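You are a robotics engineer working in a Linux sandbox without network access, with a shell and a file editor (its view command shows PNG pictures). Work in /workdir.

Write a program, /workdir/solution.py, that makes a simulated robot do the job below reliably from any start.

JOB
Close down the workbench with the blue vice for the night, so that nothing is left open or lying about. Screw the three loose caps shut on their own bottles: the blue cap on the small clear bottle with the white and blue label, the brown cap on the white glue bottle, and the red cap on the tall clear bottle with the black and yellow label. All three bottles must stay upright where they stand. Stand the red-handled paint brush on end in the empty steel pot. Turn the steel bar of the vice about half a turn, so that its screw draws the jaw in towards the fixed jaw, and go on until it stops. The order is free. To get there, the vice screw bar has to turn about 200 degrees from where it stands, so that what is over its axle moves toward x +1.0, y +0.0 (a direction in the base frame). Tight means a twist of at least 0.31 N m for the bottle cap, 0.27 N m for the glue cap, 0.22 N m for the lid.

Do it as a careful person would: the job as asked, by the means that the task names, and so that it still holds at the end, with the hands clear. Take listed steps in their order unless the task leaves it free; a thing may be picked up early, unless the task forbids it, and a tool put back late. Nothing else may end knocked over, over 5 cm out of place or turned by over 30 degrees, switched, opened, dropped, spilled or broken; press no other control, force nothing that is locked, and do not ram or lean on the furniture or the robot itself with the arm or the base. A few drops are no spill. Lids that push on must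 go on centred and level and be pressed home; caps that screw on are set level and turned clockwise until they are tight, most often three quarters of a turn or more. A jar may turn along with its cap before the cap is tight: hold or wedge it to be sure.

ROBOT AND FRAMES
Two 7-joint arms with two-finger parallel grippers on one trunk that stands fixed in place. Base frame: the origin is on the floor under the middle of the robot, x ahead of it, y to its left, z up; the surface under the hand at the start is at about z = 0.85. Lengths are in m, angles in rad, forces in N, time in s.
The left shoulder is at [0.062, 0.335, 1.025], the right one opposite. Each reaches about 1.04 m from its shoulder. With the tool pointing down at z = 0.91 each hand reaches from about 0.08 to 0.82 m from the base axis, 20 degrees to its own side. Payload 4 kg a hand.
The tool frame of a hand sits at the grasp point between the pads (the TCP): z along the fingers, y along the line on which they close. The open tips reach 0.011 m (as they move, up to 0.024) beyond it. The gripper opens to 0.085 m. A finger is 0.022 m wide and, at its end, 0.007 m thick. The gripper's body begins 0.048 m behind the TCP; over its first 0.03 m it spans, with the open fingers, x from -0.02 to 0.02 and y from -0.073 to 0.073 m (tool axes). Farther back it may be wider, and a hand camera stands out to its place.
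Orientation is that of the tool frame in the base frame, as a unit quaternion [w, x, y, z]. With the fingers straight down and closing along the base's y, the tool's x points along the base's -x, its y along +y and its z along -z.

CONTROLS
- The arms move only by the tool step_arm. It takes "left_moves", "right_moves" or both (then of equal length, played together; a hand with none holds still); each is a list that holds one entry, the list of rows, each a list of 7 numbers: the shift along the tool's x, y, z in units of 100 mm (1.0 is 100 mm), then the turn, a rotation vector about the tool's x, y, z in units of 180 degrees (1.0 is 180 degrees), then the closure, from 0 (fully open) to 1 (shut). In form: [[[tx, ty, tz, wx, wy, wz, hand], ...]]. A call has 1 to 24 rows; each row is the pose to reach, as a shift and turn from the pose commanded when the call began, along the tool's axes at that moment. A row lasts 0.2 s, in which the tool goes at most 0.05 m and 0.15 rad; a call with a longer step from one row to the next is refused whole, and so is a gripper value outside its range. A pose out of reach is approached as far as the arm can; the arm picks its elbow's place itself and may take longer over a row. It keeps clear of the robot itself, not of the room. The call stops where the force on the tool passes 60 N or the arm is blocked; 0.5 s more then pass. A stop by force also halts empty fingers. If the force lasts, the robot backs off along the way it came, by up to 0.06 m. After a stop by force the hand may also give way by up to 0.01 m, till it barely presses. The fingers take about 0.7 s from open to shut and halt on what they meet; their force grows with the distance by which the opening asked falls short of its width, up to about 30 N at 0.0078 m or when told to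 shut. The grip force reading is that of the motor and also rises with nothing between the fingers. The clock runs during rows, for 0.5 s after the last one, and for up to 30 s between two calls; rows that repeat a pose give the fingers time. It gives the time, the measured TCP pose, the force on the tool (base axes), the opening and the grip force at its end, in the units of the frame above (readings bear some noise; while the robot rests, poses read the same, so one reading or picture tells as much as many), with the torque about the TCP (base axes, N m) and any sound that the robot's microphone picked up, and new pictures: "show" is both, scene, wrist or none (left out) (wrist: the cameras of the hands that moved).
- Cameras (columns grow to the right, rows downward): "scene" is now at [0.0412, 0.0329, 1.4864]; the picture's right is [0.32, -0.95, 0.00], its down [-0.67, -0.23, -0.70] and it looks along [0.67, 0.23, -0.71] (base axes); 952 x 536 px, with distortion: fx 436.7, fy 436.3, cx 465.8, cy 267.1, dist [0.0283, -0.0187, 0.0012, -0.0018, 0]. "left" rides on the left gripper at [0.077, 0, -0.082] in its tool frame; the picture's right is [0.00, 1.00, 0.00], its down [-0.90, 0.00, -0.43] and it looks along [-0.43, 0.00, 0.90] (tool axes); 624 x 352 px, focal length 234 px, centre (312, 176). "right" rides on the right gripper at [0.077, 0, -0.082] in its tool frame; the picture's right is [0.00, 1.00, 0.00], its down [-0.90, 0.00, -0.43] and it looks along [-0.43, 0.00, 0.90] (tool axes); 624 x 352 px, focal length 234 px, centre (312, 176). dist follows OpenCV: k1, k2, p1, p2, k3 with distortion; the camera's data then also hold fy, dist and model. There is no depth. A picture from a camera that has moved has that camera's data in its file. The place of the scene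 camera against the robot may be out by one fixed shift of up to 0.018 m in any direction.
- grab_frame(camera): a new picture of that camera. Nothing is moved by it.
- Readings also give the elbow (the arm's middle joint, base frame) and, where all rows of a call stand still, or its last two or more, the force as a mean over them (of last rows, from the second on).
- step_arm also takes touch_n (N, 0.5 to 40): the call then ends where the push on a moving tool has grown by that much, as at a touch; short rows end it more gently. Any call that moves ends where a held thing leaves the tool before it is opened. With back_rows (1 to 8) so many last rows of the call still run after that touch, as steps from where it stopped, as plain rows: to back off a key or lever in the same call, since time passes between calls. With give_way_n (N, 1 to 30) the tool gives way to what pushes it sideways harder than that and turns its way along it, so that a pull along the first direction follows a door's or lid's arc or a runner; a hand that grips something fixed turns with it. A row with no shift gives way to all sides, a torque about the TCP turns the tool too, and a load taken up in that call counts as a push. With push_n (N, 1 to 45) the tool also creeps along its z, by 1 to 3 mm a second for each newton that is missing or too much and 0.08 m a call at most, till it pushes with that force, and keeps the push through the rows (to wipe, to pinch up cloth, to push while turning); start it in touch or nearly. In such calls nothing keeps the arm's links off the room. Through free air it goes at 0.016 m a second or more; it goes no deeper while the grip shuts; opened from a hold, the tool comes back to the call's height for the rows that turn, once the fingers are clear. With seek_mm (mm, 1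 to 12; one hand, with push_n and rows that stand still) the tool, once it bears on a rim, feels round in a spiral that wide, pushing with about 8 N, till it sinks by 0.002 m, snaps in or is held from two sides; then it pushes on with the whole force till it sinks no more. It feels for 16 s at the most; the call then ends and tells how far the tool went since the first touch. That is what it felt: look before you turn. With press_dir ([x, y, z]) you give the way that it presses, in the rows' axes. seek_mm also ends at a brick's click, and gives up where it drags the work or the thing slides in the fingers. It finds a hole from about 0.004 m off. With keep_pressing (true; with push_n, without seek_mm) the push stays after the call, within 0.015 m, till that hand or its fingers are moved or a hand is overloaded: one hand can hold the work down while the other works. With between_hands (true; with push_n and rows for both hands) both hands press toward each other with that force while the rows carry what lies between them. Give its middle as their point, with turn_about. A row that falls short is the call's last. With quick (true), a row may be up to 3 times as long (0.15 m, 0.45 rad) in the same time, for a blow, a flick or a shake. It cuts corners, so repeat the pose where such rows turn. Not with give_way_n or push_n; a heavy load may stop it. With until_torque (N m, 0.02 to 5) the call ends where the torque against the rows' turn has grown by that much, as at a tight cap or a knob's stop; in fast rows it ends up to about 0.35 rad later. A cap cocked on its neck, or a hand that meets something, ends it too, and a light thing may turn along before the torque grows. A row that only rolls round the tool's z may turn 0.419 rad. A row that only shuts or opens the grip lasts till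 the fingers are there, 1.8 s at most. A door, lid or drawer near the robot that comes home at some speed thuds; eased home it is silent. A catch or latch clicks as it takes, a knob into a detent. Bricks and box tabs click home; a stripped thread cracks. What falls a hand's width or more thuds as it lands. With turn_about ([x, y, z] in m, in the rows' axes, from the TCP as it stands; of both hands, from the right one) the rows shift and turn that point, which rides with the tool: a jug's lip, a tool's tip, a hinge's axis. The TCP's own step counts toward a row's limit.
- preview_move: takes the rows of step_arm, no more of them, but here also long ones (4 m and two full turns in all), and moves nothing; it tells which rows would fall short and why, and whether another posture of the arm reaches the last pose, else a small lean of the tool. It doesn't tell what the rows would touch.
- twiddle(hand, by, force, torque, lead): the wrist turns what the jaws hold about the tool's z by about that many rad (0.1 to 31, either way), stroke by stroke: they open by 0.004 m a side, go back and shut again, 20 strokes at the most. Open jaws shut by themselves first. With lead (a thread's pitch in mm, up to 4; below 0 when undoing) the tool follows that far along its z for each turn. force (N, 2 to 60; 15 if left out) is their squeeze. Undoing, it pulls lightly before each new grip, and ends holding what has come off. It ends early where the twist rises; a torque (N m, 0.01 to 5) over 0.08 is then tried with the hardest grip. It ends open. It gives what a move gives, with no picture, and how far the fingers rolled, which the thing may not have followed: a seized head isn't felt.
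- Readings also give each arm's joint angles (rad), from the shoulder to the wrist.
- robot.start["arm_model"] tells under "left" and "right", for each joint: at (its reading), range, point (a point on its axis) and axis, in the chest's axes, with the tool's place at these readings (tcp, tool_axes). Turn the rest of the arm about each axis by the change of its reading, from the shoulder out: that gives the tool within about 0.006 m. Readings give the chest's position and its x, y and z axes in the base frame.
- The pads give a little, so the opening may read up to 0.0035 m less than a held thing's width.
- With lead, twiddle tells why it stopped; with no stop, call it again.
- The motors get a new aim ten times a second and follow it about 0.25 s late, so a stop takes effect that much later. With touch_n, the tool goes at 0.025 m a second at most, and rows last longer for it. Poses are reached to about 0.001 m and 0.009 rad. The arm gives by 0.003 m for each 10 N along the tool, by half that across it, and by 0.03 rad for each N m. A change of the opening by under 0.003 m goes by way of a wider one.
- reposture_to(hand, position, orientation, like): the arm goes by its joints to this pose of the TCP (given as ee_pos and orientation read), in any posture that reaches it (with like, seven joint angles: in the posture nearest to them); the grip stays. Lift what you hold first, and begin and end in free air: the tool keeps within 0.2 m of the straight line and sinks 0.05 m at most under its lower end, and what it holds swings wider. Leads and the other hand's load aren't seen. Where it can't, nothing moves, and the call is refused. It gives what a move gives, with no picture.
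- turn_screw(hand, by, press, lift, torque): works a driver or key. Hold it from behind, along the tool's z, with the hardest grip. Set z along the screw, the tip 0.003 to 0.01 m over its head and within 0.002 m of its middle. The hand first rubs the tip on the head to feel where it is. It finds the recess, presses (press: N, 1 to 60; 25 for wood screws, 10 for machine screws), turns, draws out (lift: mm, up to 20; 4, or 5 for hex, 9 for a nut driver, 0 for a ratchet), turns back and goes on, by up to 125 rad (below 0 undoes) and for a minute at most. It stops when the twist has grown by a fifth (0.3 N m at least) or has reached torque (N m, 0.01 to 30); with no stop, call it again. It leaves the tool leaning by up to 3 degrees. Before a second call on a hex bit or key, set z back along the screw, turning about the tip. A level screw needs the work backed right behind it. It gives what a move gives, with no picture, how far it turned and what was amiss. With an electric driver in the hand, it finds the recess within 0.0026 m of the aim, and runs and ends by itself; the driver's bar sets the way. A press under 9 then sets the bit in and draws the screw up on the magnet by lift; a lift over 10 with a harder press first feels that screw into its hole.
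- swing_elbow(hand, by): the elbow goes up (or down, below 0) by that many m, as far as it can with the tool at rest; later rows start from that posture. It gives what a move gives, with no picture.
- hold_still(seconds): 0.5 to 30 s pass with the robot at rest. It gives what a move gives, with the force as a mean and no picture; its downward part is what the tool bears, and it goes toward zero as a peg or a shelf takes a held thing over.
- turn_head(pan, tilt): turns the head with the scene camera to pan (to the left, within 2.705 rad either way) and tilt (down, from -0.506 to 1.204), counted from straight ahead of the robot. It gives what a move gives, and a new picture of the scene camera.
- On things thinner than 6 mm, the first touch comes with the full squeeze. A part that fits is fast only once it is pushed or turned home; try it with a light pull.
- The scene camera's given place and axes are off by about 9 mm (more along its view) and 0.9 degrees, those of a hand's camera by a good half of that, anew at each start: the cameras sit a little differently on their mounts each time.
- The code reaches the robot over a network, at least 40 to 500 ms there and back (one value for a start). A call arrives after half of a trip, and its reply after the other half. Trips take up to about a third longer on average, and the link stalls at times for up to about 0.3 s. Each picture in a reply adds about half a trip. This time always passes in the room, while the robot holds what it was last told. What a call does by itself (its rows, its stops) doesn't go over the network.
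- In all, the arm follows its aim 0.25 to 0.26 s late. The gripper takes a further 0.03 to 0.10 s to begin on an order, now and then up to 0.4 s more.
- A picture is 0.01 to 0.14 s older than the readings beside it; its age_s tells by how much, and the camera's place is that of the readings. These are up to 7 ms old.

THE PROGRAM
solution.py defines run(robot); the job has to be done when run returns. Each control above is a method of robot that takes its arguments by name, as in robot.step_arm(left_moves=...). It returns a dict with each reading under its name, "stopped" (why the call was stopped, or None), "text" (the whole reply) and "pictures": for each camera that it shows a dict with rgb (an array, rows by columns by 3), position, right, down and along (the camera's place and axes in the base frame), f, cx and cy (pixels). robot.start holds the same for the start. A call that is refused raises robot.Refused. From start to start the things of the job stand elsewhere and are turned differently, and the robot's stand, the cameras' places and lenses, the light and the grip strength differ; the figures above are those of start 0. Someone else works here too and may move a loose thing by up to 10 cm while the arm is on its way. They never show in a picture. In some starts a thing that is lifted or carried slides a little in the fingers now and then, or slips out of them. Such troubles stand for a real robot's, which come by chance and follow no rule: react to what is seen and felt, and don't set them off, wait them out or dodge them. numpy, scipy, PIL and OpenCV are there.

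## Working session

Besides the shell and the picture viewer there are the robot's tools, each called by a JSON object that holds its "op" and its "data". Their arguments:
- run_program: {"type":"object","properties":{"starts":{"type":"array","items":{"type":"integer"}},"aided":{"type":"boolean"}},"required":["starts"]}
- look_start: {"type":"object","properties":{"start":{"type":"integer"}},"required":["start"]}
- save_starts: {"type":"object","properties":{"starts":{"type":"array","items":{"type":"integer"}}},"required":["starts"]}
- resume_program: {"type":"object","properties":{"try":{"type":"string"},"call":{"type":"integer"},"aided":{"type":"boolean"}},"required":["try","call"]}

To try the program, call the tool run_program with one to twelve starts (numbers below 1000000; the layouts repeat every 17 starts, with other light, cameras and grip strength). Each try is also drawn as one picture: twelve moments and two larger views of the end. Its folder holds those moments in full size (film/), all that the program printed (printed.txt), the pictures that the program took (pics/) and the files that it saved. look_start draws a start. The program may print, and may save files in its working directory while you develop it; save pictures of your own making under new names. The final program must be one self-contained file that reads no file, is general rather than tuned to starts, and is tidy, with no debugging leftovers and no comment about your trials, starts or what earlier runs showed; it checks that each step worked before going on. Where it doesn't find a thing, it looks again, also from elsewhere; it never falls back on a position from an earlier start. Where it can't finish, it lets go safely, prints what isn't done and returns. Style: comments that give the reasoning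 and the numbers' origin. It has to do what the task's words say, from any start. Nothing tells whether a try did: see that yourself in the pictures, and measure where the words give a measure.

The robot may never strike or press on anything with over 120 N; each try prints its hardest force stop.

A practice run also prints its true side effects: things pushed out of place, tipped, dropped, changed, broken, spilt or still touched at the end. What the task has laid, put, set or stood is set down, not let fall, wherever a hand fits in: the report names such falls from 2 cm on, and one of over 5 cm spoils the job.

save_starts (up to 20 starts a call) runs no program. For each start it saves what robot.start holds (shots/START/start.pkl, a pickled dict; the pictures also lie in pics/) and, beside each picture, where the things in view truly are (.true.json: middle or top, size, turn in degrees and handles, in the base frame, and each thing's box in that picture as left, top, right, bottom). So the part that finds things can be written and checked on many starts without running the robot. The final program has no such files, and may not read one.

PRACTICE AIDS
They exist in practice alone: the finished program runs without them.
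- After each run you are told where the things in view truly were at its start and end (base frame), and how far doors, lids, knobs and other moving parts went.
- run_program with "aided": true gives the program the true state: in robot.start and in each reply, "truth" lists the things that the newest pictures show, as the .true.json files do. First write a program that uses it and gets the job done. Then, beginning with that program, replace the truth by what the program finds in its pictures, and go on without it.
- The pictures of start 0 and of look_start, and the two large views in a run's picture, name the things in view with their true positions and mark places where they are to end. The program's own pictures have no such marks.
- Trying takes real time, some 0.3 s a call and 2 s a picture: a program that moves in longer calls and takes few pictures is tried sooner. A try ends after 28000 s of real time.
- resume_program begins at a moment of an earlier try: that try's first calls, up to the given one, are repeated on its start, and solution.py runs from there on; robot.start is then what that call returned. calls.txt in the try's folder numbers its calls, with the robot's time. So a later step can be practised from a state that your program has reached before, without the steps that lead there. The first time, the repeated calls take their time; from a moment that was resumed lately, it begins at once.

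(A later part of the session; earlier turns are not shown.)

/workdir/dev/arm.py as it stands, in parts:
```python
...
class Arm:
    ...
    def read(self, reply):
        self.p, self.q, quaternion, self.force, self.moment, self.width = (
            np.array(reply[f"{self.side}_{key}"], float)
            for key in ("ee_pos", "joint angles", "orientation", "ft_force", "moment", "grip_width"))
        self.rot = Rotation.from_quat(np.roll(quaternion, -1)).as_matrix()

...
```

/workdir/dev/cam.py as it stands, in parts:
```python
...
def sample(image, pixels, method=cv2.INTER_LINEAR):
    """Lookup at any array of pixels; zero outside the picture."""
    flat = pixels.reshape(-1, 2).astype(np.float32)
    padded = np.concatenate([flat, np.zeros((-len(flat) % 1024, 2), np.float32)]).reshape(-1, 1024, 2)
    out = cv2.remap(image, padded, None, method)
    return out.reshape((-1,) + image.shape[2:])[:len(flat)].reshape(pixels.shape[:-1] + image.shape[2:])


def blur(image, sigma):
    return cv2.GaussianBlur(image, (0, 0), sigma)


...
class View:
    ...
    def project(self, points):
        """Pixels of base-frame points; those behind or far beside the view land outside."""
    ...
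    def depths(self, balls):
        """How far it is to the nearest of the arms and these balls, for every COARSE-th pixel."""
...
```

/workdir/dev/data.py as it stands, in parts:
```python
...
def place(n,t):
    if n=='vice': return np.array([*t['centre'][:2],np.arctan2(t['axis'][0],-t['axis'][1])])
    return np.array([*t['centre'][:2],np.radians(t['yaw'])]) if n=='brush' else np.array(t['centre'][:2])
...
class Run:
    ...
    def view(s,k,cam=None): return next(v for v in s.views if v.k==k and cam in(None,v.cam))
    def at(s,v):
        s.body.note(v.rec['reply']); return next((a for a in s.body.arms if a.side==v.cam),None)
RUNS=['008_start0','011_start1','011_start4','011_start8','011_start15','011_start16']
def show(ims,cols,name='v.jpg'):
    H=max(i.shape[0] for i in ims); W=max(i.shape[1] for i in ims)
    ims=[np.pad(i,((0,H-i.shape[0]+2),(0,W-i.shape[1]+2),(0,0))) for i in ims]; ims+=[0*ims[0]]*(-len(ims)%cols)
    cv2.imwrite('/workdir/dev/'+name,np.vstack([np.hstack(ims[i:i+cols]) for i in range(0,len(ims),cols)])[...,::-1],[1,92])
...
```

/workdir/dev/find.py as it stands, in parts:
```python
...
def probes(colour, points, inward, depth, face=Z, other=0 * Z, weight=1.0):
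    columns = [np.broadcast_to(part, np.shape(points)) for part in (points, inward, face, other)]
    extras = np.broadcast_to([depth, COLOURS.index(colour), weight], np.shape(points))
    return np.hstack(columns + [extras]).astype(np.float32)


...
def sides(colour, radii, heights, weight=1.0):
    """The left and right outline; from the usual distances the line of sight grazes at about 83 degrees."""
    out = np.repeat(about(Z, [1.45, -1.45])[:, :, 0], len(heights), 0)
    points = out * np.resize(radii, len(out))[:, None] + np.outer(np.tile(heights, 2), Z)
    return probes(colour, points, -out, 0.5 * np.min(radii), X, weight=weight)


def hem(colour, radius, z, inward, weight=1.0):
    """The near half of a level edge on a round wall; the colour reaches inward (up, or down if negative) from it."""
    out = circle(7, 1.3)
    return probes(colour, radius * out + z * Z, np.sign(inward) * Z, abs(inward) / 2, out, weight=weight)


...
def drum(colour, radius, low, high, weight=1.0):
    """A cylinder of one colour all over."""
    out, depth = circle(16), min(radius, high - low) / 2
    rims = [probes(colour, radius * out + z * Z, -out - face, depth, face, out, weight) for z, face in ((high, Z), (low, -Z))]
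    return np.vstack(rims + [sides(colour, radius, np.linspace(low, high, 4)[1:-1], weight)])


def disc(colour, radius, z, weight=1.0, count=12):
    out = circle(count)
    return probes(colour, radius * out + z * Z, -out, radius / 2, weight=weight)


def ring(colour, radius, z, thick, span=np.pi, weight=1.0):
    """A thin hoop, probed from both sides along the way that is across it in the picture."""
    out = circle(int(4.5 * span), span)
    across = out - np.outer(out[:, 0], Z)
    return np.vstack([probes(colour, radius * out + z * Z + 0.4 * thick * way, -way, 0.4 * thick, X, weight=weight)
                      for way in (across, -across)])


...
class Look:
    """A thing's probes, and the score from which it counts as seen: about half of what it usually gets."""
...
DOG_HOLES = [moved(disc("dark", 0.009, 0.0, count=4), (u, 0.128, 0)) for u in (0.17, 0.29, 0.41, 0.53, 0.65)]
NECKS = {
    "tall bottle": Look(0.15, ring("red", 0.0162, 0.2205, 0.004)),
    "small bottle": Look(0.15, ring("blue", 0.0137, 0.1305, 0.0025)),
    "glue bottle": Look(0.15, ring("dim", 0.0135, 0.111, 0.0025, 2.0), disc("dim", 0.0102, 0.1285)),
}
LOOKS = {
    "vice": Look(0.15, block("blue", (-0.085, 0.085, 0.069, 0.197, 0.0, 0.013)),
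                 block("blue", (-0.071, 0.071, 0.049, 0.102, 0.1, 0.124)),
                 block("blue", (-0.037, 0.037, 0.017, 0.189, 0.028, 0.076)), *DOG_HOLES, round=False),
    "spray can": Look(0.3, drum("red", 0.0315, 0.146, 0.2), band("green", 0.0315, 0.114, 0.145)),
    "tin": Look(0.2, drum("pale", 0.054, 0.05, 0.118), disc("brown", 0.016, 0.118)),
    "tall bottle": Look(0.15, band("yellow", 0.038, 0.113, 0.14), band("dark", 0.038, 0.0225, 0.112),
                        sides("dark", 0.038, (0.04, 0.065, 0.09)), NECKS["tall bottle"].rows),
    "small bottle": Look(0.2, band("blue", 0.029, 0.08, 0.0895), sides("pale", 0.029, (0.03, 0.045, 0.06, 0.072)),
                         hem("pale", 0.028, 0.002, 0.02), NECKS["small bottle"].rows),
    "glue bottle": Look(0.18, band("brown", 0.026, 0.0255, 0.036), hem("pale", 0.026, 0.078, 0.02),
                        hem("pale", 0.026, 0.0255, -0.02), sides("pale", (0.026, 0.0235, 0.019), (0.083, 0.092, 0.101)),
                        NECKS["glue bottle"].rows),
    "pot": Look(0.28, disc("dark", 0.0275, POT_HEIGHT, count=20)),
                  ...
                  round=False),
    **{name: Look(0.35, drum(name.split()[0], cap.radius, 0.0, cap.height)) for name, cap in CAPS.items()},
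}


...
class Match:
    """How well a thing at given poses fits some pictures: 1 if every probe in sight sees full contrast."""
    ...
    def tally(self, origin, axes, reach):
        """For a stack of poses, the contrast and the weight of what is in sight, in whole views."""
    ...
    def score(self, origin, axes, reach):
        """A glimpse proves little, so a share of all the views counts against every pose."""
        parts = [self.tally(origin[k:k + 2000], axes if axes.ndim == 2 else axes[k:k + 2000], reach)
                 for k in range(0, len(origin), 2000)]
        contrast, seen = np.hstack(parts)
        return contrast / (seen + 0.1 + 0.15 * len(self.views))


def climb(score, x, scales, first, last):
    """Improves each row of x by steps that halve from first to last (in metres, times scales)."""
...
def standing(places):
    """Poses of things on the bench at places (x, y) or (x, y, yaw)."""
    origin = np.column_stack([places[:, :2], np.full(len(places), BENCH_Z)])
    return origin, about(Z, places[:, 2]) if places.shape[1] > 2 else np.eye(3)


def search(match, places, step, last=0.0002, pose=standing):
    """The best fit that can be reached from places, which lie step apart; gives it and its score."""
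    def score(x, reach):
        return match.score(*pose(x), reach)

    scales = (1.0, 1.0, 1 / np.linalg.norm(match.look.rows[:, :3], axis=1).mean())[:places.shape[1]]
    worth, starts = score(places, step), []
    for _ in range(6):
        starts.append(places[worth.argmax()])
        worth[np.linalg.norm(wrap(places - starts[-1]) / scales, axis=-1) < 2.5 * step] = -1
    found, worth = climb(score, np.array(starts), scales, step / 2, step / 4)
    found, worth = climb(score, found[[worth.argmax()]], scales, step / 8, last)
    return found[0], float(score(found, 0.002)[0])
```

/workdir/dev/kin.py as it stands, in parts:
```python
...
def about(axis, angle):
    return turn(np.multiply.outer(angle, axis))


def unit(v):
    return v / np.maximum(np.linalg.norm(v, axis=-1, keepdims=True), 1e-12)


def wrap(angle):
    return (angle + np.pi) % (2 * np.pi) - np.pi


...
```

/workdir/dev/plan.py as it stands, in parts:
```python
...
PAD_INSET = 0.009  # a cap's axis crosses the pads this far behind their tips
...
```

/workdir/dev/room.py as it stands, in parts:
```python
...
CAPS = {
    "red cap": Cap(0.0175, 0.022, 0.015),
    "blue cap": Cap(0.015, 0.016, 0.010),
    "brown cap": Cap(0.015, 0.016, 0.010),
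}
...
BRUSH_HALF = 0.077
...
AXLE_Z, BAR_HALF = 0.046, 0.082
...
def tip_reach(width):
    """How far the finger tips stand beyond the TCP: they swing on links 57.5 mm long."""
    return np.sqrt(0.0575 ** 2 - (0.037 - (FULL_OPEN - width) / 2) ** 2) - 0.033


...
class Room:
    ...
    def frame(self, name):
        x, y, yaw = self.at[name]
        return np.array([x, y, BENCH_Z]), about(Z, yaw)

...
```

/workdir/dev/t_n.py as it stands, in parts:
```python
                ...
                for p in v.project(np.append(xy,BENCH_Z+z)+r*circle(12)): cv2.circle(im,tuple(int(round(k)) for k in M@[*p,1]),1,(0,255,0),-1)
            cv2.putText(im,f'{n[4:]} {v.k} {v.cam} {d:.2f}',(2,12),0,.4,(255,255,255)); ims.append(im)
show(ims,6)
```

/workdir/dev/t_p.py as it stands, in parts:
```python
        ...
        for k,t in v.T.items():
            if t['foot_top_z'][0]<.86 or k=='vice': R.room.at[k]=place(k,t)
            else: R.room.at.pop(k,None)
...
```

```bash
cd /workdir/dev; sed -i "s/if t\['foot_top_z'\]\[0\]<.86 or k=='vice'/if k=='vice' or t['foot_top_z'][0]<.86/" t_p.py; OMP_NUM_THREADS=1 python3 t_p.py
```

```text
('blue cap', 'free', 'all')  0.4,-0.3 s77 v10 |  0.6,-0.1 s80 v10 |  0.4, 0.3 s72 v10 |  0.3, 0.5 s74 v10 |  0.2,-0.5 s74 v10 | -0.2,-0.3 s76 v10 |  0.3,-0.5 s77 v10 | -0.2,-0.8 s70 v10 |  1.3,-0.4 s75 v10 |  1.5,-0.6 s78 v10 |  0.0,-0.0 s78 v10 | -0.5,-0.6 s71 v10
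('brown cap', 'free', 'all') -0.5, 0.2 s74 v10 | -0.2, 0.5 s72 v10 | -0.8, 0.4 s75 v10 | -0.6, 0.6 s76 v10 |  0.8, 0.1 s47 v10 |  0.8, 0.1 s46 v10 | -0.1,-0.5 s70 v10 |  0.5,-0.1 s60 v10 |  1.5,-0.1 s77 v10 |  1.4,-0.7 s79 v10 | -0.1,-0.2 s76 v10 | -0.1,-0.2 s78 v10
('brush', 'free', 'all') -0.6,-1.1,0.4 s50 v10 |  2.6,-3.0,-1.9 s48 v10 | -1.0,-0.8,0.2 s47 v10 |  0.8,-1.0,-0.3 s55 v9 | -3.3, 0.2,-0.5 s36 v10 | -3.4,-0.1,0.6 s43 v8 |  1.8, 0.2,0.2 s48 v10 | -1.9, 0.0,0.3 s56 v6 |  1.6,-0.1,-0.3 s64 v10 | -0.2,-0.2,0.1 s64 v10 | -0.4, 0.3,0.4 s66 v10 | -2.1,-0.1,0.4 s60 v6 |  1.3,-0.2,0.2 s64 v10 |  1.7,-0.0,0.3 s62 v10 | -0.4, 0.2,-0.1 s56 v10 |  2.9,-1.4,1.3 s45 v10 | -1.5, 0.2,0.6 s57 v10 | -0.8,-0.1,-0.0 s56 v8 | -1.1,-0.3,0.2 s54 v10 | -0.5,-0.1,0.6 s56 v8 | -0.1,-0.3,-0.1 s60 v10 |  0.3,-1.5,-1.0 s60 v8 | -0.3,-0.5,0.4 s67 v10 |  0.5,-0.3,1.0 s57 v10 |  2.3, 1.1,-0.5 s51 v10 |  0.5,-0.1,-0.1 s48 v10 | -1.8,-0.2,-0.1 s46 v10 |  0.7,-0.9,-1.3 s50 v9 |  1.4, 0.2,-0.4 s56 v8 | -2.4, 4.5,3.0 s24 v10 | -3.0, 0.3,-0.8 s37 v10 |  1.4, 0.3,0.2 s64 v10 | -0.2, 0.1,0.3 s60 v10 | -3.5, 0.4,1.3 s44 v10 | -7.1,-0.5,0.1 s37 v9
('glue bottle', 'free', 'all')  1.9,-0.6 s38 v10 | -0.5, 0.1 s42 v10 |  0.2,-0.2 s43 v10 | -1.1,-0.6 s28 v10 | -1.0, 0.3 s34 v10 | -0.5,-0.3 s41 v10
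('glue bottle', 'turn', 'all') -0.2, 0.1 s37 v10 | -0.1, 0.3 s35 v10 | -0.9, 0.2 s34 v10 | -0.9, 0.2 s30 v10 | -0.2,-0.0 s37 v10 |  0.0,-0.2 s29 v10 | -0.6, 0.1 s31 v10 | -0.3,-0.1 s29 v9 |  1.2,-0.7 s32 v10 |  1.2, 0.0 s29 v9 | -0.3,-0.4 s38 v10 | -0.8,-0.4 s35 v10
('glue bottle', 'turn', 'neck') -0.2, 0.1 s35 v10 | -0.1, 0.3 s33 v10 | -0.9, 0.2 s36 v10 | -0.9, 0.2 s32 v10 | -0.5,-0.1 s27 v10 |  0.0,-0.2 s28 v10 | -0.4, 0.3 s34 v10 | -0.6, 0.1 s31 v10 |  1.5,-0.7 s34 v10 |  1.2, 0.0 s31 v10 | -0.3,-0.4 s40 v10 | -0.8,-0.4 s33 v10
('red cap', 'free', 'all') -1.0,-0.3 s64 v10 | -1.1,-0.5 s60 v10 | -0.6,-0.9 s63 v10 | -0.9,-0.5 s63 v10 | -0.5,-0.3 s63 v10 | -0.6, 0.0 s63 v10 | -0.6, 0.0 s69 v10 |  0.0, 0.0 s64 v10 | -1.7, 0.9 s66 v10 | -2.0, 0.8 s70 v10 | -0.8,-0.3 s63 v10 | -0.9, 0.4 s64 v10 | -1.0,-0.0 s63 v10 | -1.5,-0.0 s65 v10
('small bottle', 'free', 'all')  0.5,-0.5 s45 v10 |  1.1,-0.6 s35 v10 |  0.5,-1.1 s34 v10 | -0.5,-0.9 s32 v10 |  0.5,-0.2 s44 v10 |  0.8,-0.4 s43 v10
('small bottle', 'turn', 'all')  0.0,-0.0 s44 v10 |  0.0,-0.0 s43 v9 | -0.6, 0.6 s48 v10 | -1.1, 0.3 s48 v9 | -0.2,-0.5 s48 v10 | -0.3, 0.2 s39 v9 |  0.1, 0.2 s42 v10 |  0.1, 0.2 s44 v9 |  1.2,-0.5 s42 v10 |  1.4,-0.3 s42 v9 |  0.3,-0.5 s41 v10 | -0.3,-1.0 s41 v9
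('small bottle', 'turn', 'neck')  0.2, 0.2 s50 v10 |  0.4,-0.0 s49 v10 | -0.4, 0.7 s57 v10 | -0.8, 0.1 s56 v10 |  0.1,-0.5 s48 v10 | -0.0, 0.2 s46 v10 |  0.1, 0.2 s54 v10 |  0.3, 0.2 s54 v10 |  1.2,-0.5 s45 v10 |  1.6,-0.5 s46 v10 |  0.4,-0.3 s51 v10 | -0.2,-0.8 s50 v10
('tall bottle', 'free', 'all') -1.5,-2.0 s16 v9 | -0.2,-0.5 s38 v10 |  0.4,-0.2 s33 v5 |  1.0, 0.7 s23 v9 |  0.2, 0.9 s24 v10
('tall bottle', 'turn', 'all') -10.1, 4.9 s5 v0 | 10.6,-2.0 s2 v4 |  1.2,-11.7 s0 v2 | -1.2, 5.8 s3 v2 | -4.2, 4.3 s5 v1 | -7.8, 2.4 s4 v1 | -17.0,10.2 s1 v0 | -11.4,10.2 s0 v1 |  0.3, 1.2 s0 v1 | -7.1,-9.2 s0 v0
('tall bottle', 'turn', 'neck') -10.1, 4.9 s7 v0 | 10.6,-2.0 s2 v6 |  1.2,-11.7 s0 v4 | -1.2, 5.8 s4 v2 | -4.2, 4.3 s6 v2 | -7.8, 2.4 s5 v1 | -17.0,10.2 s2 v0 | -11.4,10.2 s1 v1 |  0.3, 1.2 s0 v1 | -7.1,-9.2 s1 v0
```

```bash
cd /workdir/dev; cat > t_cap.py <<'E'
from data import *
Rs=[Run(n) for n in RUNS]
for name,cap in CAPS.items():
    V=[(v,place(name,v.now[name])) for R in Rs for v in R.views if v.tag=='pin '+name and name in v.now]
    for r in cap.radius+np.array([-.001,-.0005,0,.0005]):
      row=[]
      for h in cap.height+np.array([-.003,-.002,-.001,0,.001]):
        look=Look(.3,drum(name.split()[0],r,0,h)); E=[];S=[]
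        for v,T in V:
            m=Match.__new__(Match); m.look=look
            if not hasattr(v,'dd'): v.dd=v.depths([])
            m.views=[(v,v.dd)]
            x,s=climb(lambda x,re:m.score(*standing(x),re),T[None],(1,1),.001,.0001); away=unit(T-v.place()[0][:2]); E.append((x[0]-T)@away); S.append(s[0])
        row.append(f'h{h*1000:.0f} s{np.mean(S):.3f} e{np.mean(E)*1000:4.1f}+-{np.std(E)*1000:.1f}')
      print(name,f'r{r*1000:.1f}',' | '.join(row))
E
OMP_NUM_THREADS=1 python3 t_cap.py
cat > t_h.py <<'E'
from data import *
ims=[]
for n in RUNS:
    R=Run(n)
    for v in R.views:
        if v.tag.startswith('held') and 'cap' in v.tag:
            im=cv2.resize(v.rgb[170:290,252:372],None,fx=2.5,fy=2.5,interpolation=cv2.INTER_CUBIC); cv2.putText(im,f'{n[4:]} {v.k}',(2,12),0,.4,(255,255,255)); ims.append(im)
show(ims,6)
E
python3 t_h.py
```

```text
red cap r16.5 h19 s0.508 e 0.6+-0.7 | h20 s0.538 e 0.3+-0.6 | h21 s0.557 e-0.0+-0.6 | h22 s0.561 e-0.4+-0.6 | h23 s0.551 e-0.7+-0.6
red cap r17.0 h19 s0.570 e 0.5+-0.6 | h20 s0.574 e 0.1+-0.6 | h21 s0.563 e-0.2+-0.6 | h22 s0.537 e-0.5+-0.5 | h23 s0.505 e-1.0+-0.5
red cap r17.5 h19 s0.543 e 0.3+-0.6 | h20 s0.516 e-0.0+-0.6 | h21 s0.480 e-0.4+-0.6 | h22 s0.439 e-1.0+-0.6 | h23 s0.405 e-1.0+-1.0
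red cap r18.0 h19 s0.434 e 0.1+-0.7 | h20 s0.397 e-0.4+-0.7 | h21 s0.362 e-1.0+-0.6 | h22 s0.335 e-1.2+-1.2 | h23 s0.312 e-0.8+-1.7
blue cap r14.0 h13 s0.463 e 0.8+-0.7 | h14 s0.515 e 0.8+-0.6 | h15 s0.563 e 0.5+-0.6 | h16 s0.593 e 0.3+-0.6 | h17 s0.599 e-0.1+-0.6
blue cap r14.5 h13 s0.599 e 1.1+-0.6 | h14 s0.631 e 0.9+-0.6 | h15 s0.643 e 0.6+-0.6 | h16 s0.626 e 0.3+-0.6 | h17 s0.587 e-0.1+-0.5
blue cap r15.0 h13 s0.651 e 1.2+-0.6 | h14 s0.638 e 0.9+-0.6 | h15 s0.599 e 0.6+-0.6 | h16 s0.542 e 0.3+-0.5 | h17 s0.491 e 0.3+-0.9
blue cap r15.5 h13 s0.574 e 1.2+-0.7 | h14 s0.523 e 0.8+-0.8 | h15 s0.461 e 0.5+-1.0 | h16 s0.415 e-0.4+-1.0 | h17 s0.398 e-0.2+-1.4
brown cap r14.0 h13 s0.401 e-0.3+-0.8 | h14 s0.435 e-0.2+-0.8 | h15 s0.491 e-0.0+-0.7 | h16 s0.540 e-0.4+-0.7 | h17 s0.555 e-0.7+-0.7
brown cap r14.5 h13 s0.516 e 0.5+-0.7 | h14 s0.566 e 0.4+-0.7 | h15 s0.602 e 0.2+-0.7 | h16 s0.602 e-0.2+-0.7 | h17 s0.567 e-0.4+-0.7
brown cap r15.0 h13 s0.596 e 1.0+-0.8 | h14 s0.614 e 0.7+-0.7 | h15 s0.597 e 0.4+-0.7 | h16 s0.547 e 0.2+-0.7 | h17 s0.485 e 0.2+-0.7
brown cap r15.5 h13 s0.575 e 1.3+-0.8 | h14 s0.541 e 0.9+-0.7 | h15 s0.478 e 0.8+-0.8 | h16 s0.418 e 1.0+-0.9 | h17 s0.386 e 0.6+-1.0
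```

View /workdir/dev/v.jpg

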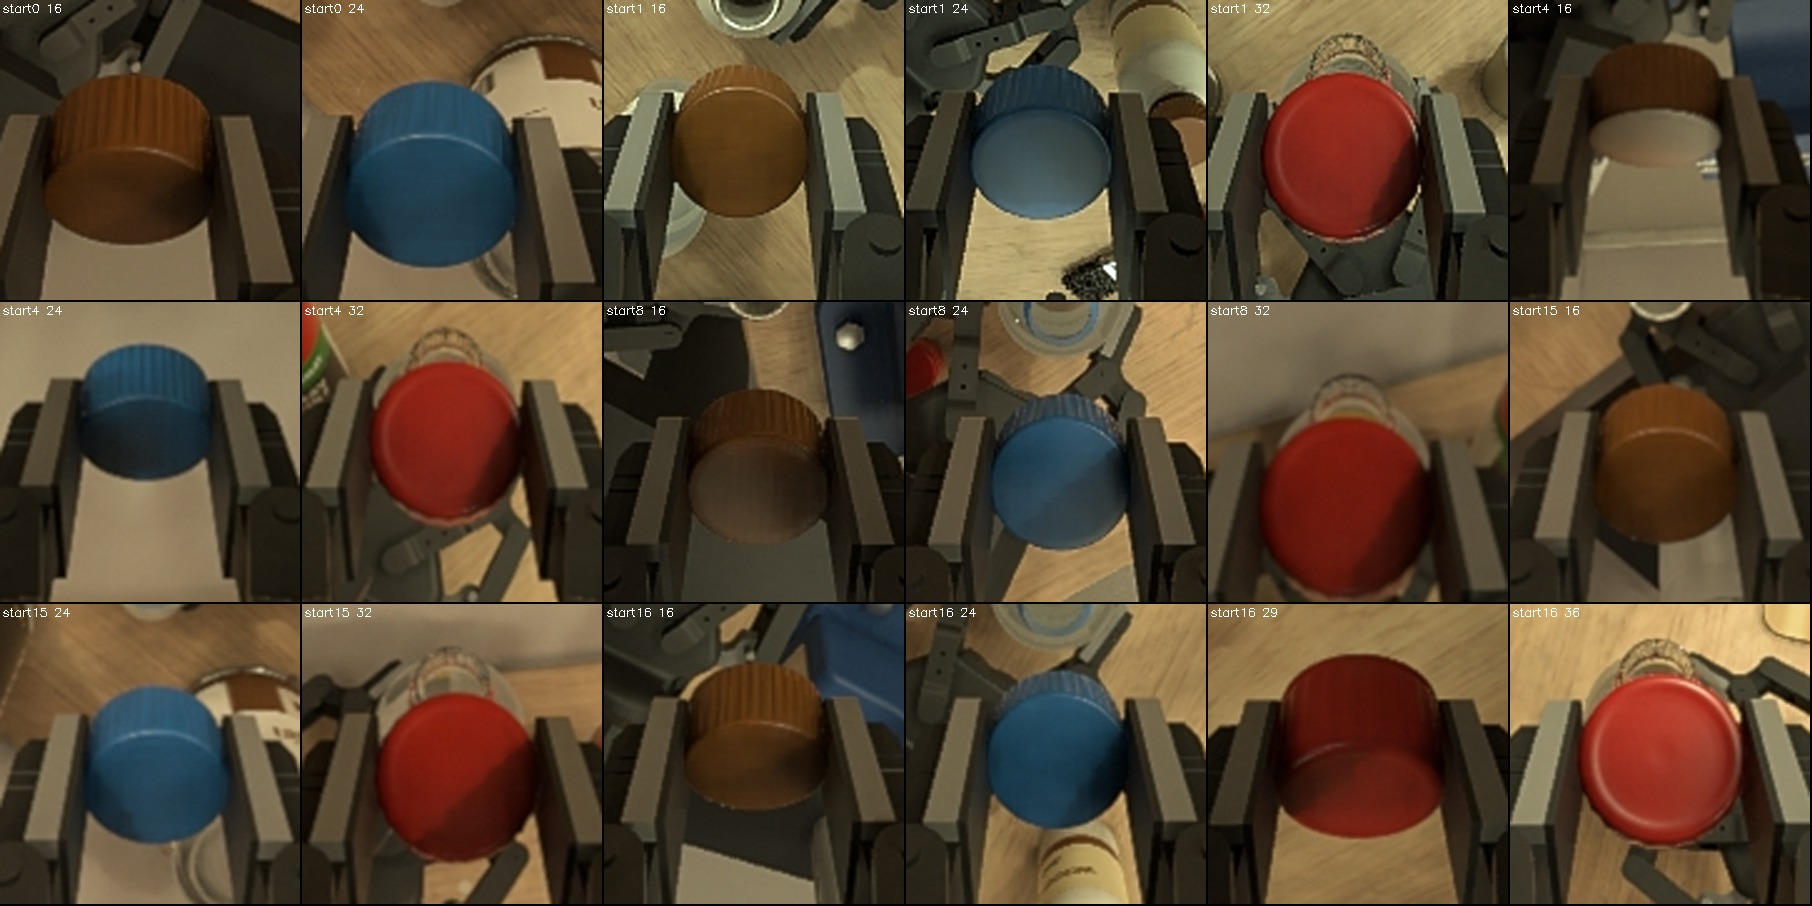

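```bash
cd /workdir/dev; cat > t_b.py <<'E'
from data import *
def bar_angle(view,room):
    origin,axes=room.frame("vice")
    angles=np.radians(np.arange(0,180,1.0))
    along=np.outer(np.cos(angles),axes[:,0])+np.outer(np.sin(angles),Z)
    light=blur(np.log(view.rgb.astype(np.float32)+8),0.7)
    best=[]
    for dv in (-.002,0.0,.002,.004,.006):
        points=origin+axes@(0,dv,AXLE_Z)+along[:,None]*np.outer((1,-1),np.linspace(.022,.078,15)).reshape(-1,1)
        across=unit(np.cross(points-view.place()[0],along[:,None]))
        rows=sample(light,view.project(points+np.multiply.outer((-.007,-.003,0,.003,.007),across)))
        ridge=np.minimum(*(np.linalg.norm(rows[1:4]-side,axis=-1).mean(0) for side in rows[[0,4]]))
        ridge=np.minimum(ridge,.5)*(rows[[0,4]]>0).all((0,-1))
        best.append(ridge.mean(-1))
    best=np.array(best); s=best.max(0); k=s.argmax(); far=np.abs(wrap(2*(angles-angles[k])))/2>.25
    return np.degrees(angles[k]),s[k],s[far].max(),best[:,k].argmax()
ims=[]
for n in RUNS:
    R=Run(n)
    for v in R.views:
        if v.tag=='bar' and v.cam!='scene':
            a=bar_angle(v,R.room); print(n,v.k,v.cam,(v.T['vice']['now']-180)%180,np.round(a,2)); ims.append(v.rgb[::2,::2])
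show(ims,6)
E
OMP_NUM_THREADS=1 python3 t_b.py
```

```text
008_start0 79 right 20.0 [18.    0.4   0.34  0.  ]
008_start0 81 right 130.0 [127.     0.39   0.27   2.  ]
008_start0 83 right 0.0 [179.     0.45   0.28   2.  ]
011_start1 43 right 20.0 [18.    0.4   0.33  0.  ]
011_start1 45 right 127.4 [123.     0.37   0.25   3.  ]
011_start1 47 right 0.0 [178.     0.45   0.29   2.  ]
011_start4 63 right 20.0 [20.    0.41  0.38  0.  ]
011_start4 65 right 128.4 [124.     0.39   0.28   3.  ]
011_start4 67 right 0.0 [179.     0.46   0.25   2.  ]
011_start8 43 left 20.0 [20.    0.41  0.36  0.  ]
011_start8 45 left 129.5 [124.     0.37   0.25   3.  ]
011_start8 47 left 0.0 [177.     0.43   0.31   1.  ]
011_start15 43 right 20.0 [20.    0.41  0.37  1.  ]
011_start15 45 right 130.0 [127.     0.39   0.27   2.  ]
011_start15 47 right 0.0 [0.   0.46 0.26 2.  ]
011_start16 47 right 20.0 [20.    0.41  0.37  1.  ]
011_start16 49 right 130.2 [130.     0.39   0.27   1.  ]
011_start16 51 right 0.0 [0.   0.45 0.28 2.  ]
```

View /workdir/dev/v.jpg

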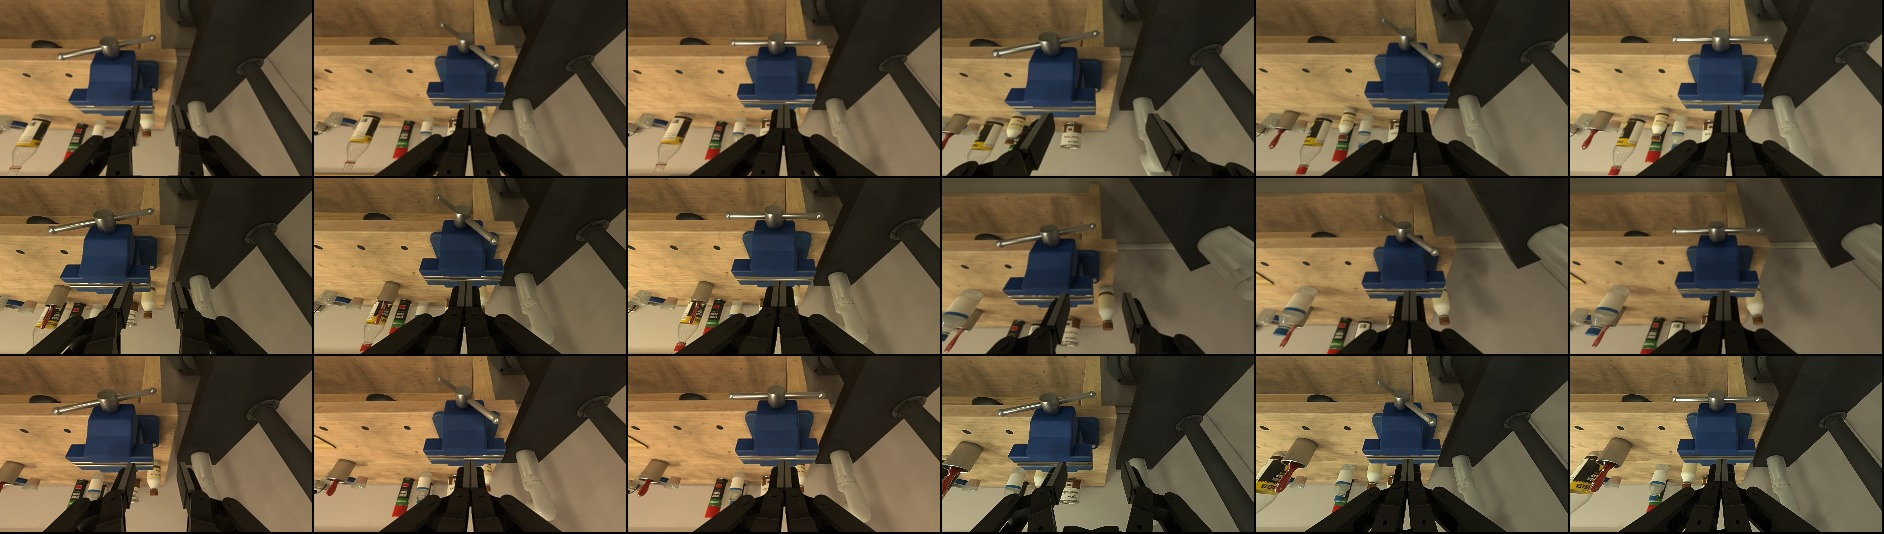

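```bash
cd /workdir/dev; cat > t_b2.py <<'E'
from data import *
H=np.outer((1,-1),np.linspace(.022,.078,8)).ravel()
L={'pale':Look(.1,sides('pale',.0045,H)),'pale4':Look(.1,sides('pale',.0038,H))}
for n in RUNS:
    R=Run(n); origin,axes=R.room.frame("vice")
    for v in R.views:
        if v.tag=='bar' and v.cam!='scene':
            out=[]
            for k,look in L.items():
                x=np.array(list(product(np.radians(np.arange(0,180,1.5)),np.arange(-.002,.007,.002))))
                s=Match(look,[v]).score(origin+np.outer(x[:,1],axes[:,1])+AXLE_Z*Z,axes@about(Y,np.pi/2-x[:,0]),.003)
                k=s.argmax(); far=np.abs(wrap(2*(x[:,0]-x[k,0])))/2>.25
                out.append(f'{np.degrees(x[k,0]):5.1f} {x[k,1]*1000:2.0f} {s[k]:.2f}/{s[far].max():.2f}')
            print(f"{n:12}",v.k,f"{(v.T['vice']['now']-180)%180:5.1f}",*out,sep=' | ')
E
OMP_NUM_THREADS=1 python3 t_b2.py
```

```text
008_start0   | 79 |  20.0 |  21.0 -2 0.68/0.15 |  21.0 -2 0.69/0.15
008_start0   | 81 | 130.0 | 130.5  0 0.54/0.09 | 130.5  0 0.54/0.08
008_start0   | 83 |   0.0 |   1.5  2 0.68/0.08 |   1.5  2 0.64/0.07
011_start1   | 43 |  20.0 |  21.0 -2 0.68/0.15 |  21.0 -2 0.70/0.17
011_start1   | 45 | 127.4 | 127.5  0 0.50/0.09 | 127.5  0 0.49/0.09
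011_start1   | 47 |   0.0 |   1.5  2 0.67/0.09 |   0.0  2 0.65/0.08
011_start4   | 63 |  20.0 |  19.5 -2 0.68/0.20 |  21.0 -2 0.70/0.21
011_start4   | 65 | 128.4 | 127.5 -2 0.52/0.09 | 127.5 -2 0.52/0.09
011_start4   | 67 |   0.0 |   1.5  2 0.66/0.09 |   0.0  2 0.63/0.08
011_start8   | 43 |  20.0 |  19.5 -2 0.71/0.20 |  19.5 -2 0.72/0.20
011_start8   | 45 | 129.5 | 129.0  0 0.52/0.09 | 129.0  0 0.51/0.08
011_start8   | 47 |   0.0 |   0.0  2 0.63/0.09 |   0.0  2 0.61/0.09
011_start15  | 43 |  20.0 |  19.5  0 0.67/0.12 |  19.5  0 0.68/0.12
011_start15  | 45 | 130.0 | 130.5  0 0.55/0.10 | 129.0  0 0.54/0.09
011_start15  | 47 |   0.0 |   1.5  2 0.61/0.08 |   1.5  2 0.58/0.08
011_start16  | 47 |  20.0 |  19.5  0 0.68/0.15 |  19.5  0 0.68/0.15
011_start16  | 49 | 130.2 | 130.5 -2 0.60/0.08 | 130.5  0 0.59/0.07
011_start16  | 51 |   0.0 |   1.5  2 0.65/0.08 |   0.0  2 0.62/0.08
```

```bash
cd /workdir/dev; python3 - <<'E'
s=open('find.py').read()
a=s.index('NECKS = {'); b=s.index('LOOKS = {')
s=s[:a]+s[b:]
s=s.replace('''sides("dark", 0.038, (0.04, 0.065, 0.09)), NECKS["tall bottle"].rows),''','''sides("dark", 0.038, (0.04, 0.065, 0.09)), ring("red", 0.0162, 0.2205, 0.004)),''')
s=s.replace('''hem("pale", 0.028, 0.002, 0.02), NECKS["small bottle"].rows),''','''hem("pale", 0.028, 0.002, 0.02), ring("blue", 0.0137, 0.1305, 0.0025)),''')
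s=s.replace('''                        NECKS["glue bottle"].rows),''','''                        ring("dim", 0.0135, 0.111, 0.0025, 2.0), disc("dim", 0.0102, 0.1285)),''')
s=s.replace('''    **{name: Look(0.35, drum(name.split()[0], cap.radius, 0.0, cap.height)) for name, cap in CAPS.items()},
}
''','''    # A cap's edges are rounded, so it looks a little smaller than it is.
    **{name: Look(0.35, drum(name.split()[0], cap.radius - 0.0005, 0.0, 0.95 * cap.height)) for name, cap in CAPS.items()},
}
BAR_LOOK = Look(0.3, sides("pale", 0.0042, np.outer((1, -1), np.linspace(0.022, 0.078, 8)).ravel()))
HANDLE_LOOK = Look(0.2, sides("red", 0.0075, np.linspace(0.095, 0.145, 8)))  # of a brush that stands on its bristles
''')
a=s.index('def search(')
s=s[:a]+'''def spread(*spans):
    """All combinations of values from -span to span, for each (span, step)."""
    return np.array(list(product(*(step * np.arange(-int(span / step), int(span / step) + 1) for span, step in spans))))


def search(match, tries, step, pose=standing, doubt=0.0):
    """The best fit that can be reached from tries, which lie step apart; gives it and its score.

    A try is two shifts and any number of turns. doubt is what each metre away from all zeros costs.
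    """
    def score(x, reach):
        return match.score(*pose(x), reach) - doubt * np.linalg.norm(x / scales, axis=-1)

    scales = np.append((1.0, 1.0), np.full(tries.shape[1] - 2, 1 / np.linalg.norm(match.look.rows[:, :3], axis=1).mean()))
    worth, starts = score(tries, step), []
    for _ in range(6):
        starts.append(tries[worth.argmax()])
        worth[np.linalg.norm(wrap(tries - starts[-1]) / scales, axis=-1) < 2.5 * step] = -1
    found, worth = climb(score, np.array(starts), scales, step / 2, step / 4)
    found, worth = climb(score, found[[worth.argmax()]], scales, step / 8, 0.0002)
    return found[0], float(match.score(*pose(found), 0.002)[0])
'''
open('find.py','w').write(s)
E
cat > t_h2.py <<'E'
from data import *
rng=np.random.default_rng(0)
def held(arm,look,views,origin,axes,tries,step,doubt):
    pivot=(tip_reach(arm.width)-PAD_INSET)*Z
    def in_tool(x):
        swing=about(Y,x[:,2])@about(axes[:,2],x[:,3:].sum(-1))
        return pivot+np.outer(x[:,0],X)+np.outer(x[:,1],Z)+swing@(origin-pivot),swing@axes
    def pose(x):
        o,a=in_tool(x); return arm.p+o@arm.rot.T,arm.rot@a
    x,s=search(Match(look,views),tries,step,pose,doubt); o,a=in_tool(x[None])
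    return o[0],a[0],x,s
for n in RUNS:
    R=Run(n)
    for v in R.views:
        if not v.tag.startswith('held'): continue
        name=v.tag[5:]; arm=R.at(v); 
        for a in R.body.arms: a.load=()
        v.balls=np.vstack([a.balls for a in R.body.arms]); t=v.T[name]
        if name in CAPS and 'cap' in sys.argv:
            rim=arm.rot.T@(np.array(t['centre'])-Z*t['size'][2]/2-arm.p); rim[1]=0; axes=arm.rot.T; out=[]
            for off in (np.zeros(3),np.array([.003,0,0]),np.array([0,0,-.003]),np.array([0,0,.004])):
                o,a,x,s=held(arm,LOOKS[name],[v],rim+off,axes,spread((.006,.002),(.006,.002),(.3,.1)),.002,10)
                out.append(f"{((o-rim)@arm.rot.T*1000).round(1)} {np.degrees(x[2]):.0f} s{s:.2f}")
            print(n,v.k,name,*out,sep=' | ')
        if name=='brush' and 'brush' in sys.argv and 'brush' in v.now:
            c=(np.array(t['centre'])-arm.p)@arm.rot; d=unit(c-(np.array(t['handles'][0])-arm.p)@arm.rot)
            d0=unit(d*[1,0,1]); c0=c*[1,0,1]
            nz=unit(np.cross(d0,Y)); nz*=np.sign(nz@(v.camera.seat-c0)); axes=np.column_stack([d0,np.cross(nz,d0),nz]); out=[]
            for dp in (0,.2):
                g=c0-.052*d0; Rr=about(Y,dp); t0=time.time()
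                o,a,x,s=held(arm,LOOKS[name],[v],g+Rr@(c0-.007*nz-g),Rr@axes,spread((.012,.006),(.012,.006),(1.5,.1),(.3,.1)),.006,3)
                tip=o+a@(BRUSH_HALF,0,.007); e=(tip-(c+BRUSH_HALF*d))@axes*1000
                out.append(f"tip err {e.round(1)} x {(x*[1000,1000,57,57]).round(1)} s{s:.2f} {time.time()-t0:.1f}s")
            print(n,v.k,f'skew {np.degrees(d[1]):.0f}',*out,sep=' | ')
E
OMP_NUM_THREADS=1 python3 t_h2.py cap brush
```

```text
008_start0 | 16 | brown cap | [-1.1 -0.6 -0.3] -2 s0.68 | [-1.1 -0.6 -0.3] -1 s0.68 | [-1.2 -0.6 -0.3] -2 s0.68 | [-1.2 -0.6 -0.3] -2 s0.68
008_start0 | 24 | blue cap | [ 0.  -0.   0.8] -2 s0.69 | [ 0.5 -0.4  1.4] -2 s0.68 | [ 0.4 -0.3  1.3] -2 s0.68 | [-0.1  0.1  0.8] -4 s0.68
008_start0 | 52 | skew 0 | tip err [-4.8  0.2  8.7] x [ 4.9 -4.5 -1.9  0.5] s0.52 0.1s | tip err [-6.3  0.4  7.7] x [  7.5  -7.5 -11.4   0.6] s0.54 0.1s
008_start0 | 56 | skew -1 | tip err [-2.9  2.2  8.6] x [ 4.1 -3.4 -1.9  0.6] s0.44 0.1s | tip err [-4.2  1.2  7.9] x [  7.5  -6.  -11.4   0.1] s0.48 0.1s
008_start0 | 63 | skew -0 | tip err [-0.7  1.8 -6.9] x [ 1.9 -2.6  4.5  0.7] s0.41 0.1s | tip err [ -3.3   1.4 -27.9] x [0.  0.  1.  0.6] s0.43 0.1s
008_start0 | 66 | skew 0 | tip err [-2.3  1.7  7.4] x [ 2.3 -1.5 -2.8  0.9] s0.49 0.1s | tip err [-7.2 -0.4  6.4] x [  6.8 -10.9 -10.    0. ] s0.50 0.1s
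008_start0 | 70 | skew -1 | tip err [ -1.8   1.6 -23.9] x [-0.4 -7.5 13.5  0.1] s0.45 0.1s | tip err [ -1.9   1.6 -24.9] x [ 1.1 -6.4  2.4  0.1] s0.45 0.1s
008_start0 | 73 | skew 0 | tip err [-3.2  0.6  4.8] x [-3.4  1.9  3.6  0. ] s0.46 0.1s | tip err [-3.5  0.6  4.5] x [-2.6  7.1 -7.8  0. ] s0.46 0.1s
008_start0 | 75 | skew 0 | tip err [-4.1  0.7  4.2] x [-4.1  6.8  6.   0. ] s0.54 0.1s | tip err [-4.2  0.7  4.4] x [-3.  11.6 -5.3  0. ] s0.54 0.1s
011_start1 | 16 | brown cap | [ 1.  -0.8 -0.1] 3 s0.69 | [ 1.3 -1.1  1.5] 0 s0.67 | [ 1.2 -1.   1.5] -1 s0.69 | [ 1.  -0.8 -1. ] 7 s0.69
011_start1 | 24 | blue cap | [-0.1 -0.3 -1.5] -2 s0.64 | [-0.1 -0.3 -1.6] -2 s0.64 | [-0.1 -0.3 -1.5] -2 s0.64 | [-0.1 -0.6 -2. ] -2 s0.64
011_start1 | 32 | red cap | [ 1.1  1.2 -1.7] 2 s0.71 | [ 1.7  2.  -2.6] 4 s0.71 | [ 1.7  2.  -2.6] 4 s0.71 | [ 1.7  2.  -2.9] 4 s0.70
011_start1 | 37 | skew 1 | tip err [-3.2  0.6  6.1] x [ 3.4 -3.7 -1.   0.9] s0.56 0.1s | tip err [-2.8  0.8  6.1] x [  4.1  -3.8 -12.3   1. ] s0.56 0.1s
011_start1 | 39 | skew -1 | tip err [-1.8  3.7  5.4] x [ 1.9 -4.1 -0.6  1. ] s0.42 0.1s | tip err [-2.   3.7  5.4] x [  3.4  -4.1 -12.    1. ] s0.43 0.1s
011_start4 | 16 | brown cap | [-0.1 -0.4 -0. ] -2 s0.44 | [0.3 1.5 1.3] -2 s0.48 | [0.3 1.4 1.4] -3 s0.48 | [-0.4 -1.9 -1.5] 0 s0.42
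011_start4 | 24 | blue cap | [-0.1 -0.6 -1.1] 2 s0.70 | [-0.1 -0.8 -0.9] 2 s0.70 | [-0.1 -0.5 -1.1] 2 s0.70 | [ 0.2  1.5 -2.8] -1 s0.70
011_start4 | 32 | red cap | [ 2.7  3.4 -5. ] 9 s0.73 | [ 2.7  3.4 -4.7] 9 s0.69 | [ 1.4  1.8 -4.7] 3 s0.68 | [ 1.2  1.5 -4.5] 2 s0.68
011_start4 | 40 | skew 0 | tip err [-2.7 -4.7 -3.5] x [ 4.9 -5.6  4.8 -1.8] s0.38 0.1s | tip err [-2.8 -5.2 -3.6] x [ 6.4 -4.5 -6.6 -2. ] s0.38 0.1s
011_start4 | 44 | skew -1 | tip err [-2.   1.9 -6.3] x [ 2.6 -2.6  4.4  0.1] s0.48 0.1s | tip err [-1.9  1.9 -9.3] x [ 4.1 -3.  -5.1  0.1] s0.50 0.1s
011_start4 | 48 | skew -0 | tip err [-1.  -0.7  4. ] x [ 1.9 -3.  -0.3 -0.5] s0.55 0.1s | tip err [-1.7 -0.9  3.6] x [  4.5  -4.5 -10.5  -0.6] s0.56 0.1s
011_start4 | 53 | skew -1 | tip err [-4.   0.9  9.1] x [ 4.1 -5.6 -1.9 -0.5] s0.48 0.1s | tip err [-3.9  0.7  9.3] x [  6.  -10.1 -13.4  -0.6] s0.48 0.1s
011_start4 | 57 | skew 3 | tip err [-3.6  1.   2.1] x [ 3.  -9.4  3.8  3.4] s0.48 0.1s | tip err [-0.1 -3.4  0.3] x [ 1.5 -9.8 -8.5  1. ] s0.37 0.1s
011_start4 | 59 | skew 3 | tip err [-1.4 -1.3  3. ] x [ 1.5 -3.   0.   2.3] s0.51 0.1s | tip err [-1.3  0.6  1.3] x [  3.   -5.3 -11.4   3.3] s0.48 0.1s
011_start8 | 16 | brown cap | [-0.9 -0.6 -0.7] -4 s0.35 | [0.  0.  1.3] -5 s0.33 | [1.  0.7 2.5] -0 s0.33 | [-2.3 -1.6 -6.4] 7 s0.39
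011_start8 | 24 | blue cap | [-0. -0.  0.] -0 s0.62 | [0.2 0.  3.4] -12 s0.64 | [0.2 0.  3.8] -13 s0.67 | [-0.7 -0.2 -1.2] -1 s0.63
011_start8 | 32 | red cap | [ 4.1  2.2 -2.8] 12 s0.74 | [ 4.4  2.3 -2.7] 13 s0.74 | [ 3.3  1.7 -1.9] 11 s0.75 | [ 4.3  2.2 -3.7] 12 s0.71
011_start8 | 37 | skew -1 | tip err [-8.1  5.9  8.5] x [ 6.4 -9.  -0.5  2. ] s0.44 0.1s | tip err [-10.2   5.9   8.7] x [  9.  -12.7 -10.5   2. ] s0.42 0.1s
011_start8 | 39 | skew 0 | tip err [-2.9  1.3  7.6] x [ 3.  -0.8 -3.3  0.7] s0.40 0.1s | tip err [-2.5  0.9  7.4] x [  4.1   0.  -14.9   0.5] s0.40 0.1s
011_start15 | 16 | brown cap | [-1.1  1.   0. ] 0 s0.65 | [-0.1  0.1  1.3] 5 s0.66 | [-0.1  0.1  1.3] 5 s0.66 | [-1.3  1.1 -0.2] 2 s0.64
011_start15 | 24 | blue cap | [-0.7  0.8  0.2] -1 s0.69 | [-0.8  1.   0.1] -2 s0.69 | [ 0.1 -0.2  1.3] 4 s0.69 | [-1.4  1.6 -0.8] -2 s0.69
011_start15 | 32 | red cap | [-0.  -0.3 -4.6] 2 s0.68 | [-0.1 -0.5 -4.5] 2 s0.69 | [-0.  -0.4 -4.3] 2 s0.68 | [-0.1 -0.5 -4.7] 2 s0.69
011_start15 | 37 | skew 1 | tip err [-5.3 -1.2  6.8] x [ 4.5 -5.6 -0.9  0.5] s0.50 0.1s | tip err [-7.7 -0.1  7.2] x [  7.9  -8.6 -11.4   0.9] s0.50 0.1s
011_start15 | 39 | skew -1 | tip err [-0.8  0.4  4.7] x [ 1.5  2.3 -3.2 -0.1] s0.31 0.1s | tip err [-0.6  0.4  4.6] x [  3.    2.2 -14.6  -0.1] s0.31 0.1s
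011_start16 | 16 | brown cap | [0.8 0.5 0.4] 2 s0.69 | [0.9 0.5 0.4] 2 s0.69 | [3.1 1.9 2.3] 6 s0.70 | [-1.7 -1.  -1.7] -2 s0.68
011_start16 | 24 | blue cap | [0. 0. 0.] 0 s0.70 | [0.4 0.2 2.2] -4 s0.71 | [0.3 0.2 2.2] -5 s0.71 | [-0.4 -0.2 -1.2] 0 s0.70
011_start16 | 29 | red cap | [ 1.2  1.2 -2. ] -2 s0.73 | [ 1.2  1.2 -2.1] -2 s0.73 | [ 0.1  0.1 -1. ] 0 s0.72 | [ 1.8  1.7 -2.6] -3 s0.73
011_start16 | 36 | red cap | [ 3.2  0.8 -2.8] 9 s0.69 | [ 3.2  0.8 -2.9] 9 s0.69 | [ 2.9  0.7 -3. ] 8 s0.69 | [ 3.1  0.7 -3.5] 8 s0.69
011_start16 | 41 | skew 14 | tip err [  0.9   1.5 -11.6] x [ 0.   6.8  2.8 15.1] s0.41 0.1s | tip err [  2.2   2.1 -11.8] x [ 0.8  6.4 -8.7 15.1] s0.40 0.1s
011_start16 | 43 | skew 14 | tip err [-4.3  5.5 -4.9] x [ 3.   2.6  0.5 17. ] s0.34 0.1s | tip err [ -3.1  -0.4 -15.2] x [ 3.4  1.1 -5.8 14. ] s0.31 0.1s
```

```bash
cd /workdir/dev; df -h /workdir | tail -1; du -sh ../runs; cat > t_br.py <<'E'
from data import *
V=[]
for n in RUNS[1:]:
    R=Run(n)
    for v in R.views:
        if v.tag=='pin brush' and 'brush' in v.now:
            v.dd=v.depths([]); V.append((v,place('brush',v.now['brush'])))
def ev(rows):
    m=Match.__new__(Match); m.look=Look(.2,rows,round=False); S=[]
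    for v,T in V:
        m.views=[(v,v.dd)]; c,s=m.tally(*standing(T[None]),.0005)
        if s[0]>.1: S.append(c[0]/s[0]*min(1,1/max(1e-9,min(1,len(rows)))))
    return np.mean(S) if S else np.nan
for col,xs in (('red',(-.075,-.068,-.058,-.05,-.04,-.03,-.022,-.012,-.005,.0,.006,.011)),('dark',(.045,.06,.072)),('pale',(.018,.03))):
  for x in xs:
    ws=np.arange(.004,.022,.0005); s=[ev(probes(col,np.array([(x,w,.007),(x,-w,.007)]),np.array([-Y,Y]),.004)) for w in ws]
    print(col,x,ws[np.argmax(s)].round(4),round(max(s),2))
for col,d,rg in (('red',1,(-.085,-.07)),('red',-1,(.005,.02)),('dark',1,(.03,.045)),('dark',-1,(.07,.085))):
    xs=np.arange(*rg,.0005); s=[ev(probes(col,np.array([(x,w,.007) for w in ((-.002,.002) if x<0 else (-.008,.008))]),d*X,.004)) for x in xs]; print(col,d,xs[np.argmax(s)].round(4),round(max(s),2))
E
OMP_NUM_THREADS=1 python3 t_br.py
```

```text
/dev/vda        252G  2.1G   80G   3% /
515M	../runs
red -0.075 0.008 0.55
red -0.068 0.01 0.63
red -0.058 0.0105 0.61
red -0.05 0.01 0.66
red -0.04 0.0085 0.63
red -0.03 0.007 0.6
red -0.022 0.007 0.6
red -0.012 0.01 0.53
red -0.005 0.013 0.53
red 0.0 0.0145 0.55
red 0.006 0.016 0.6
red 0.011 0.0165 0.42
dark 0.045 0.018 0.35
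dark 0.06 0.018 0.47
dark 0.072 0.0175 0.47
pale 0.018 0.0145 0.3
pale 0.03 0.014 0.3
red 1 -0.0805 0.53
red -1 0.012 0.45
dark 1 0.039 0.3
dark -1 0.076 0.39
```

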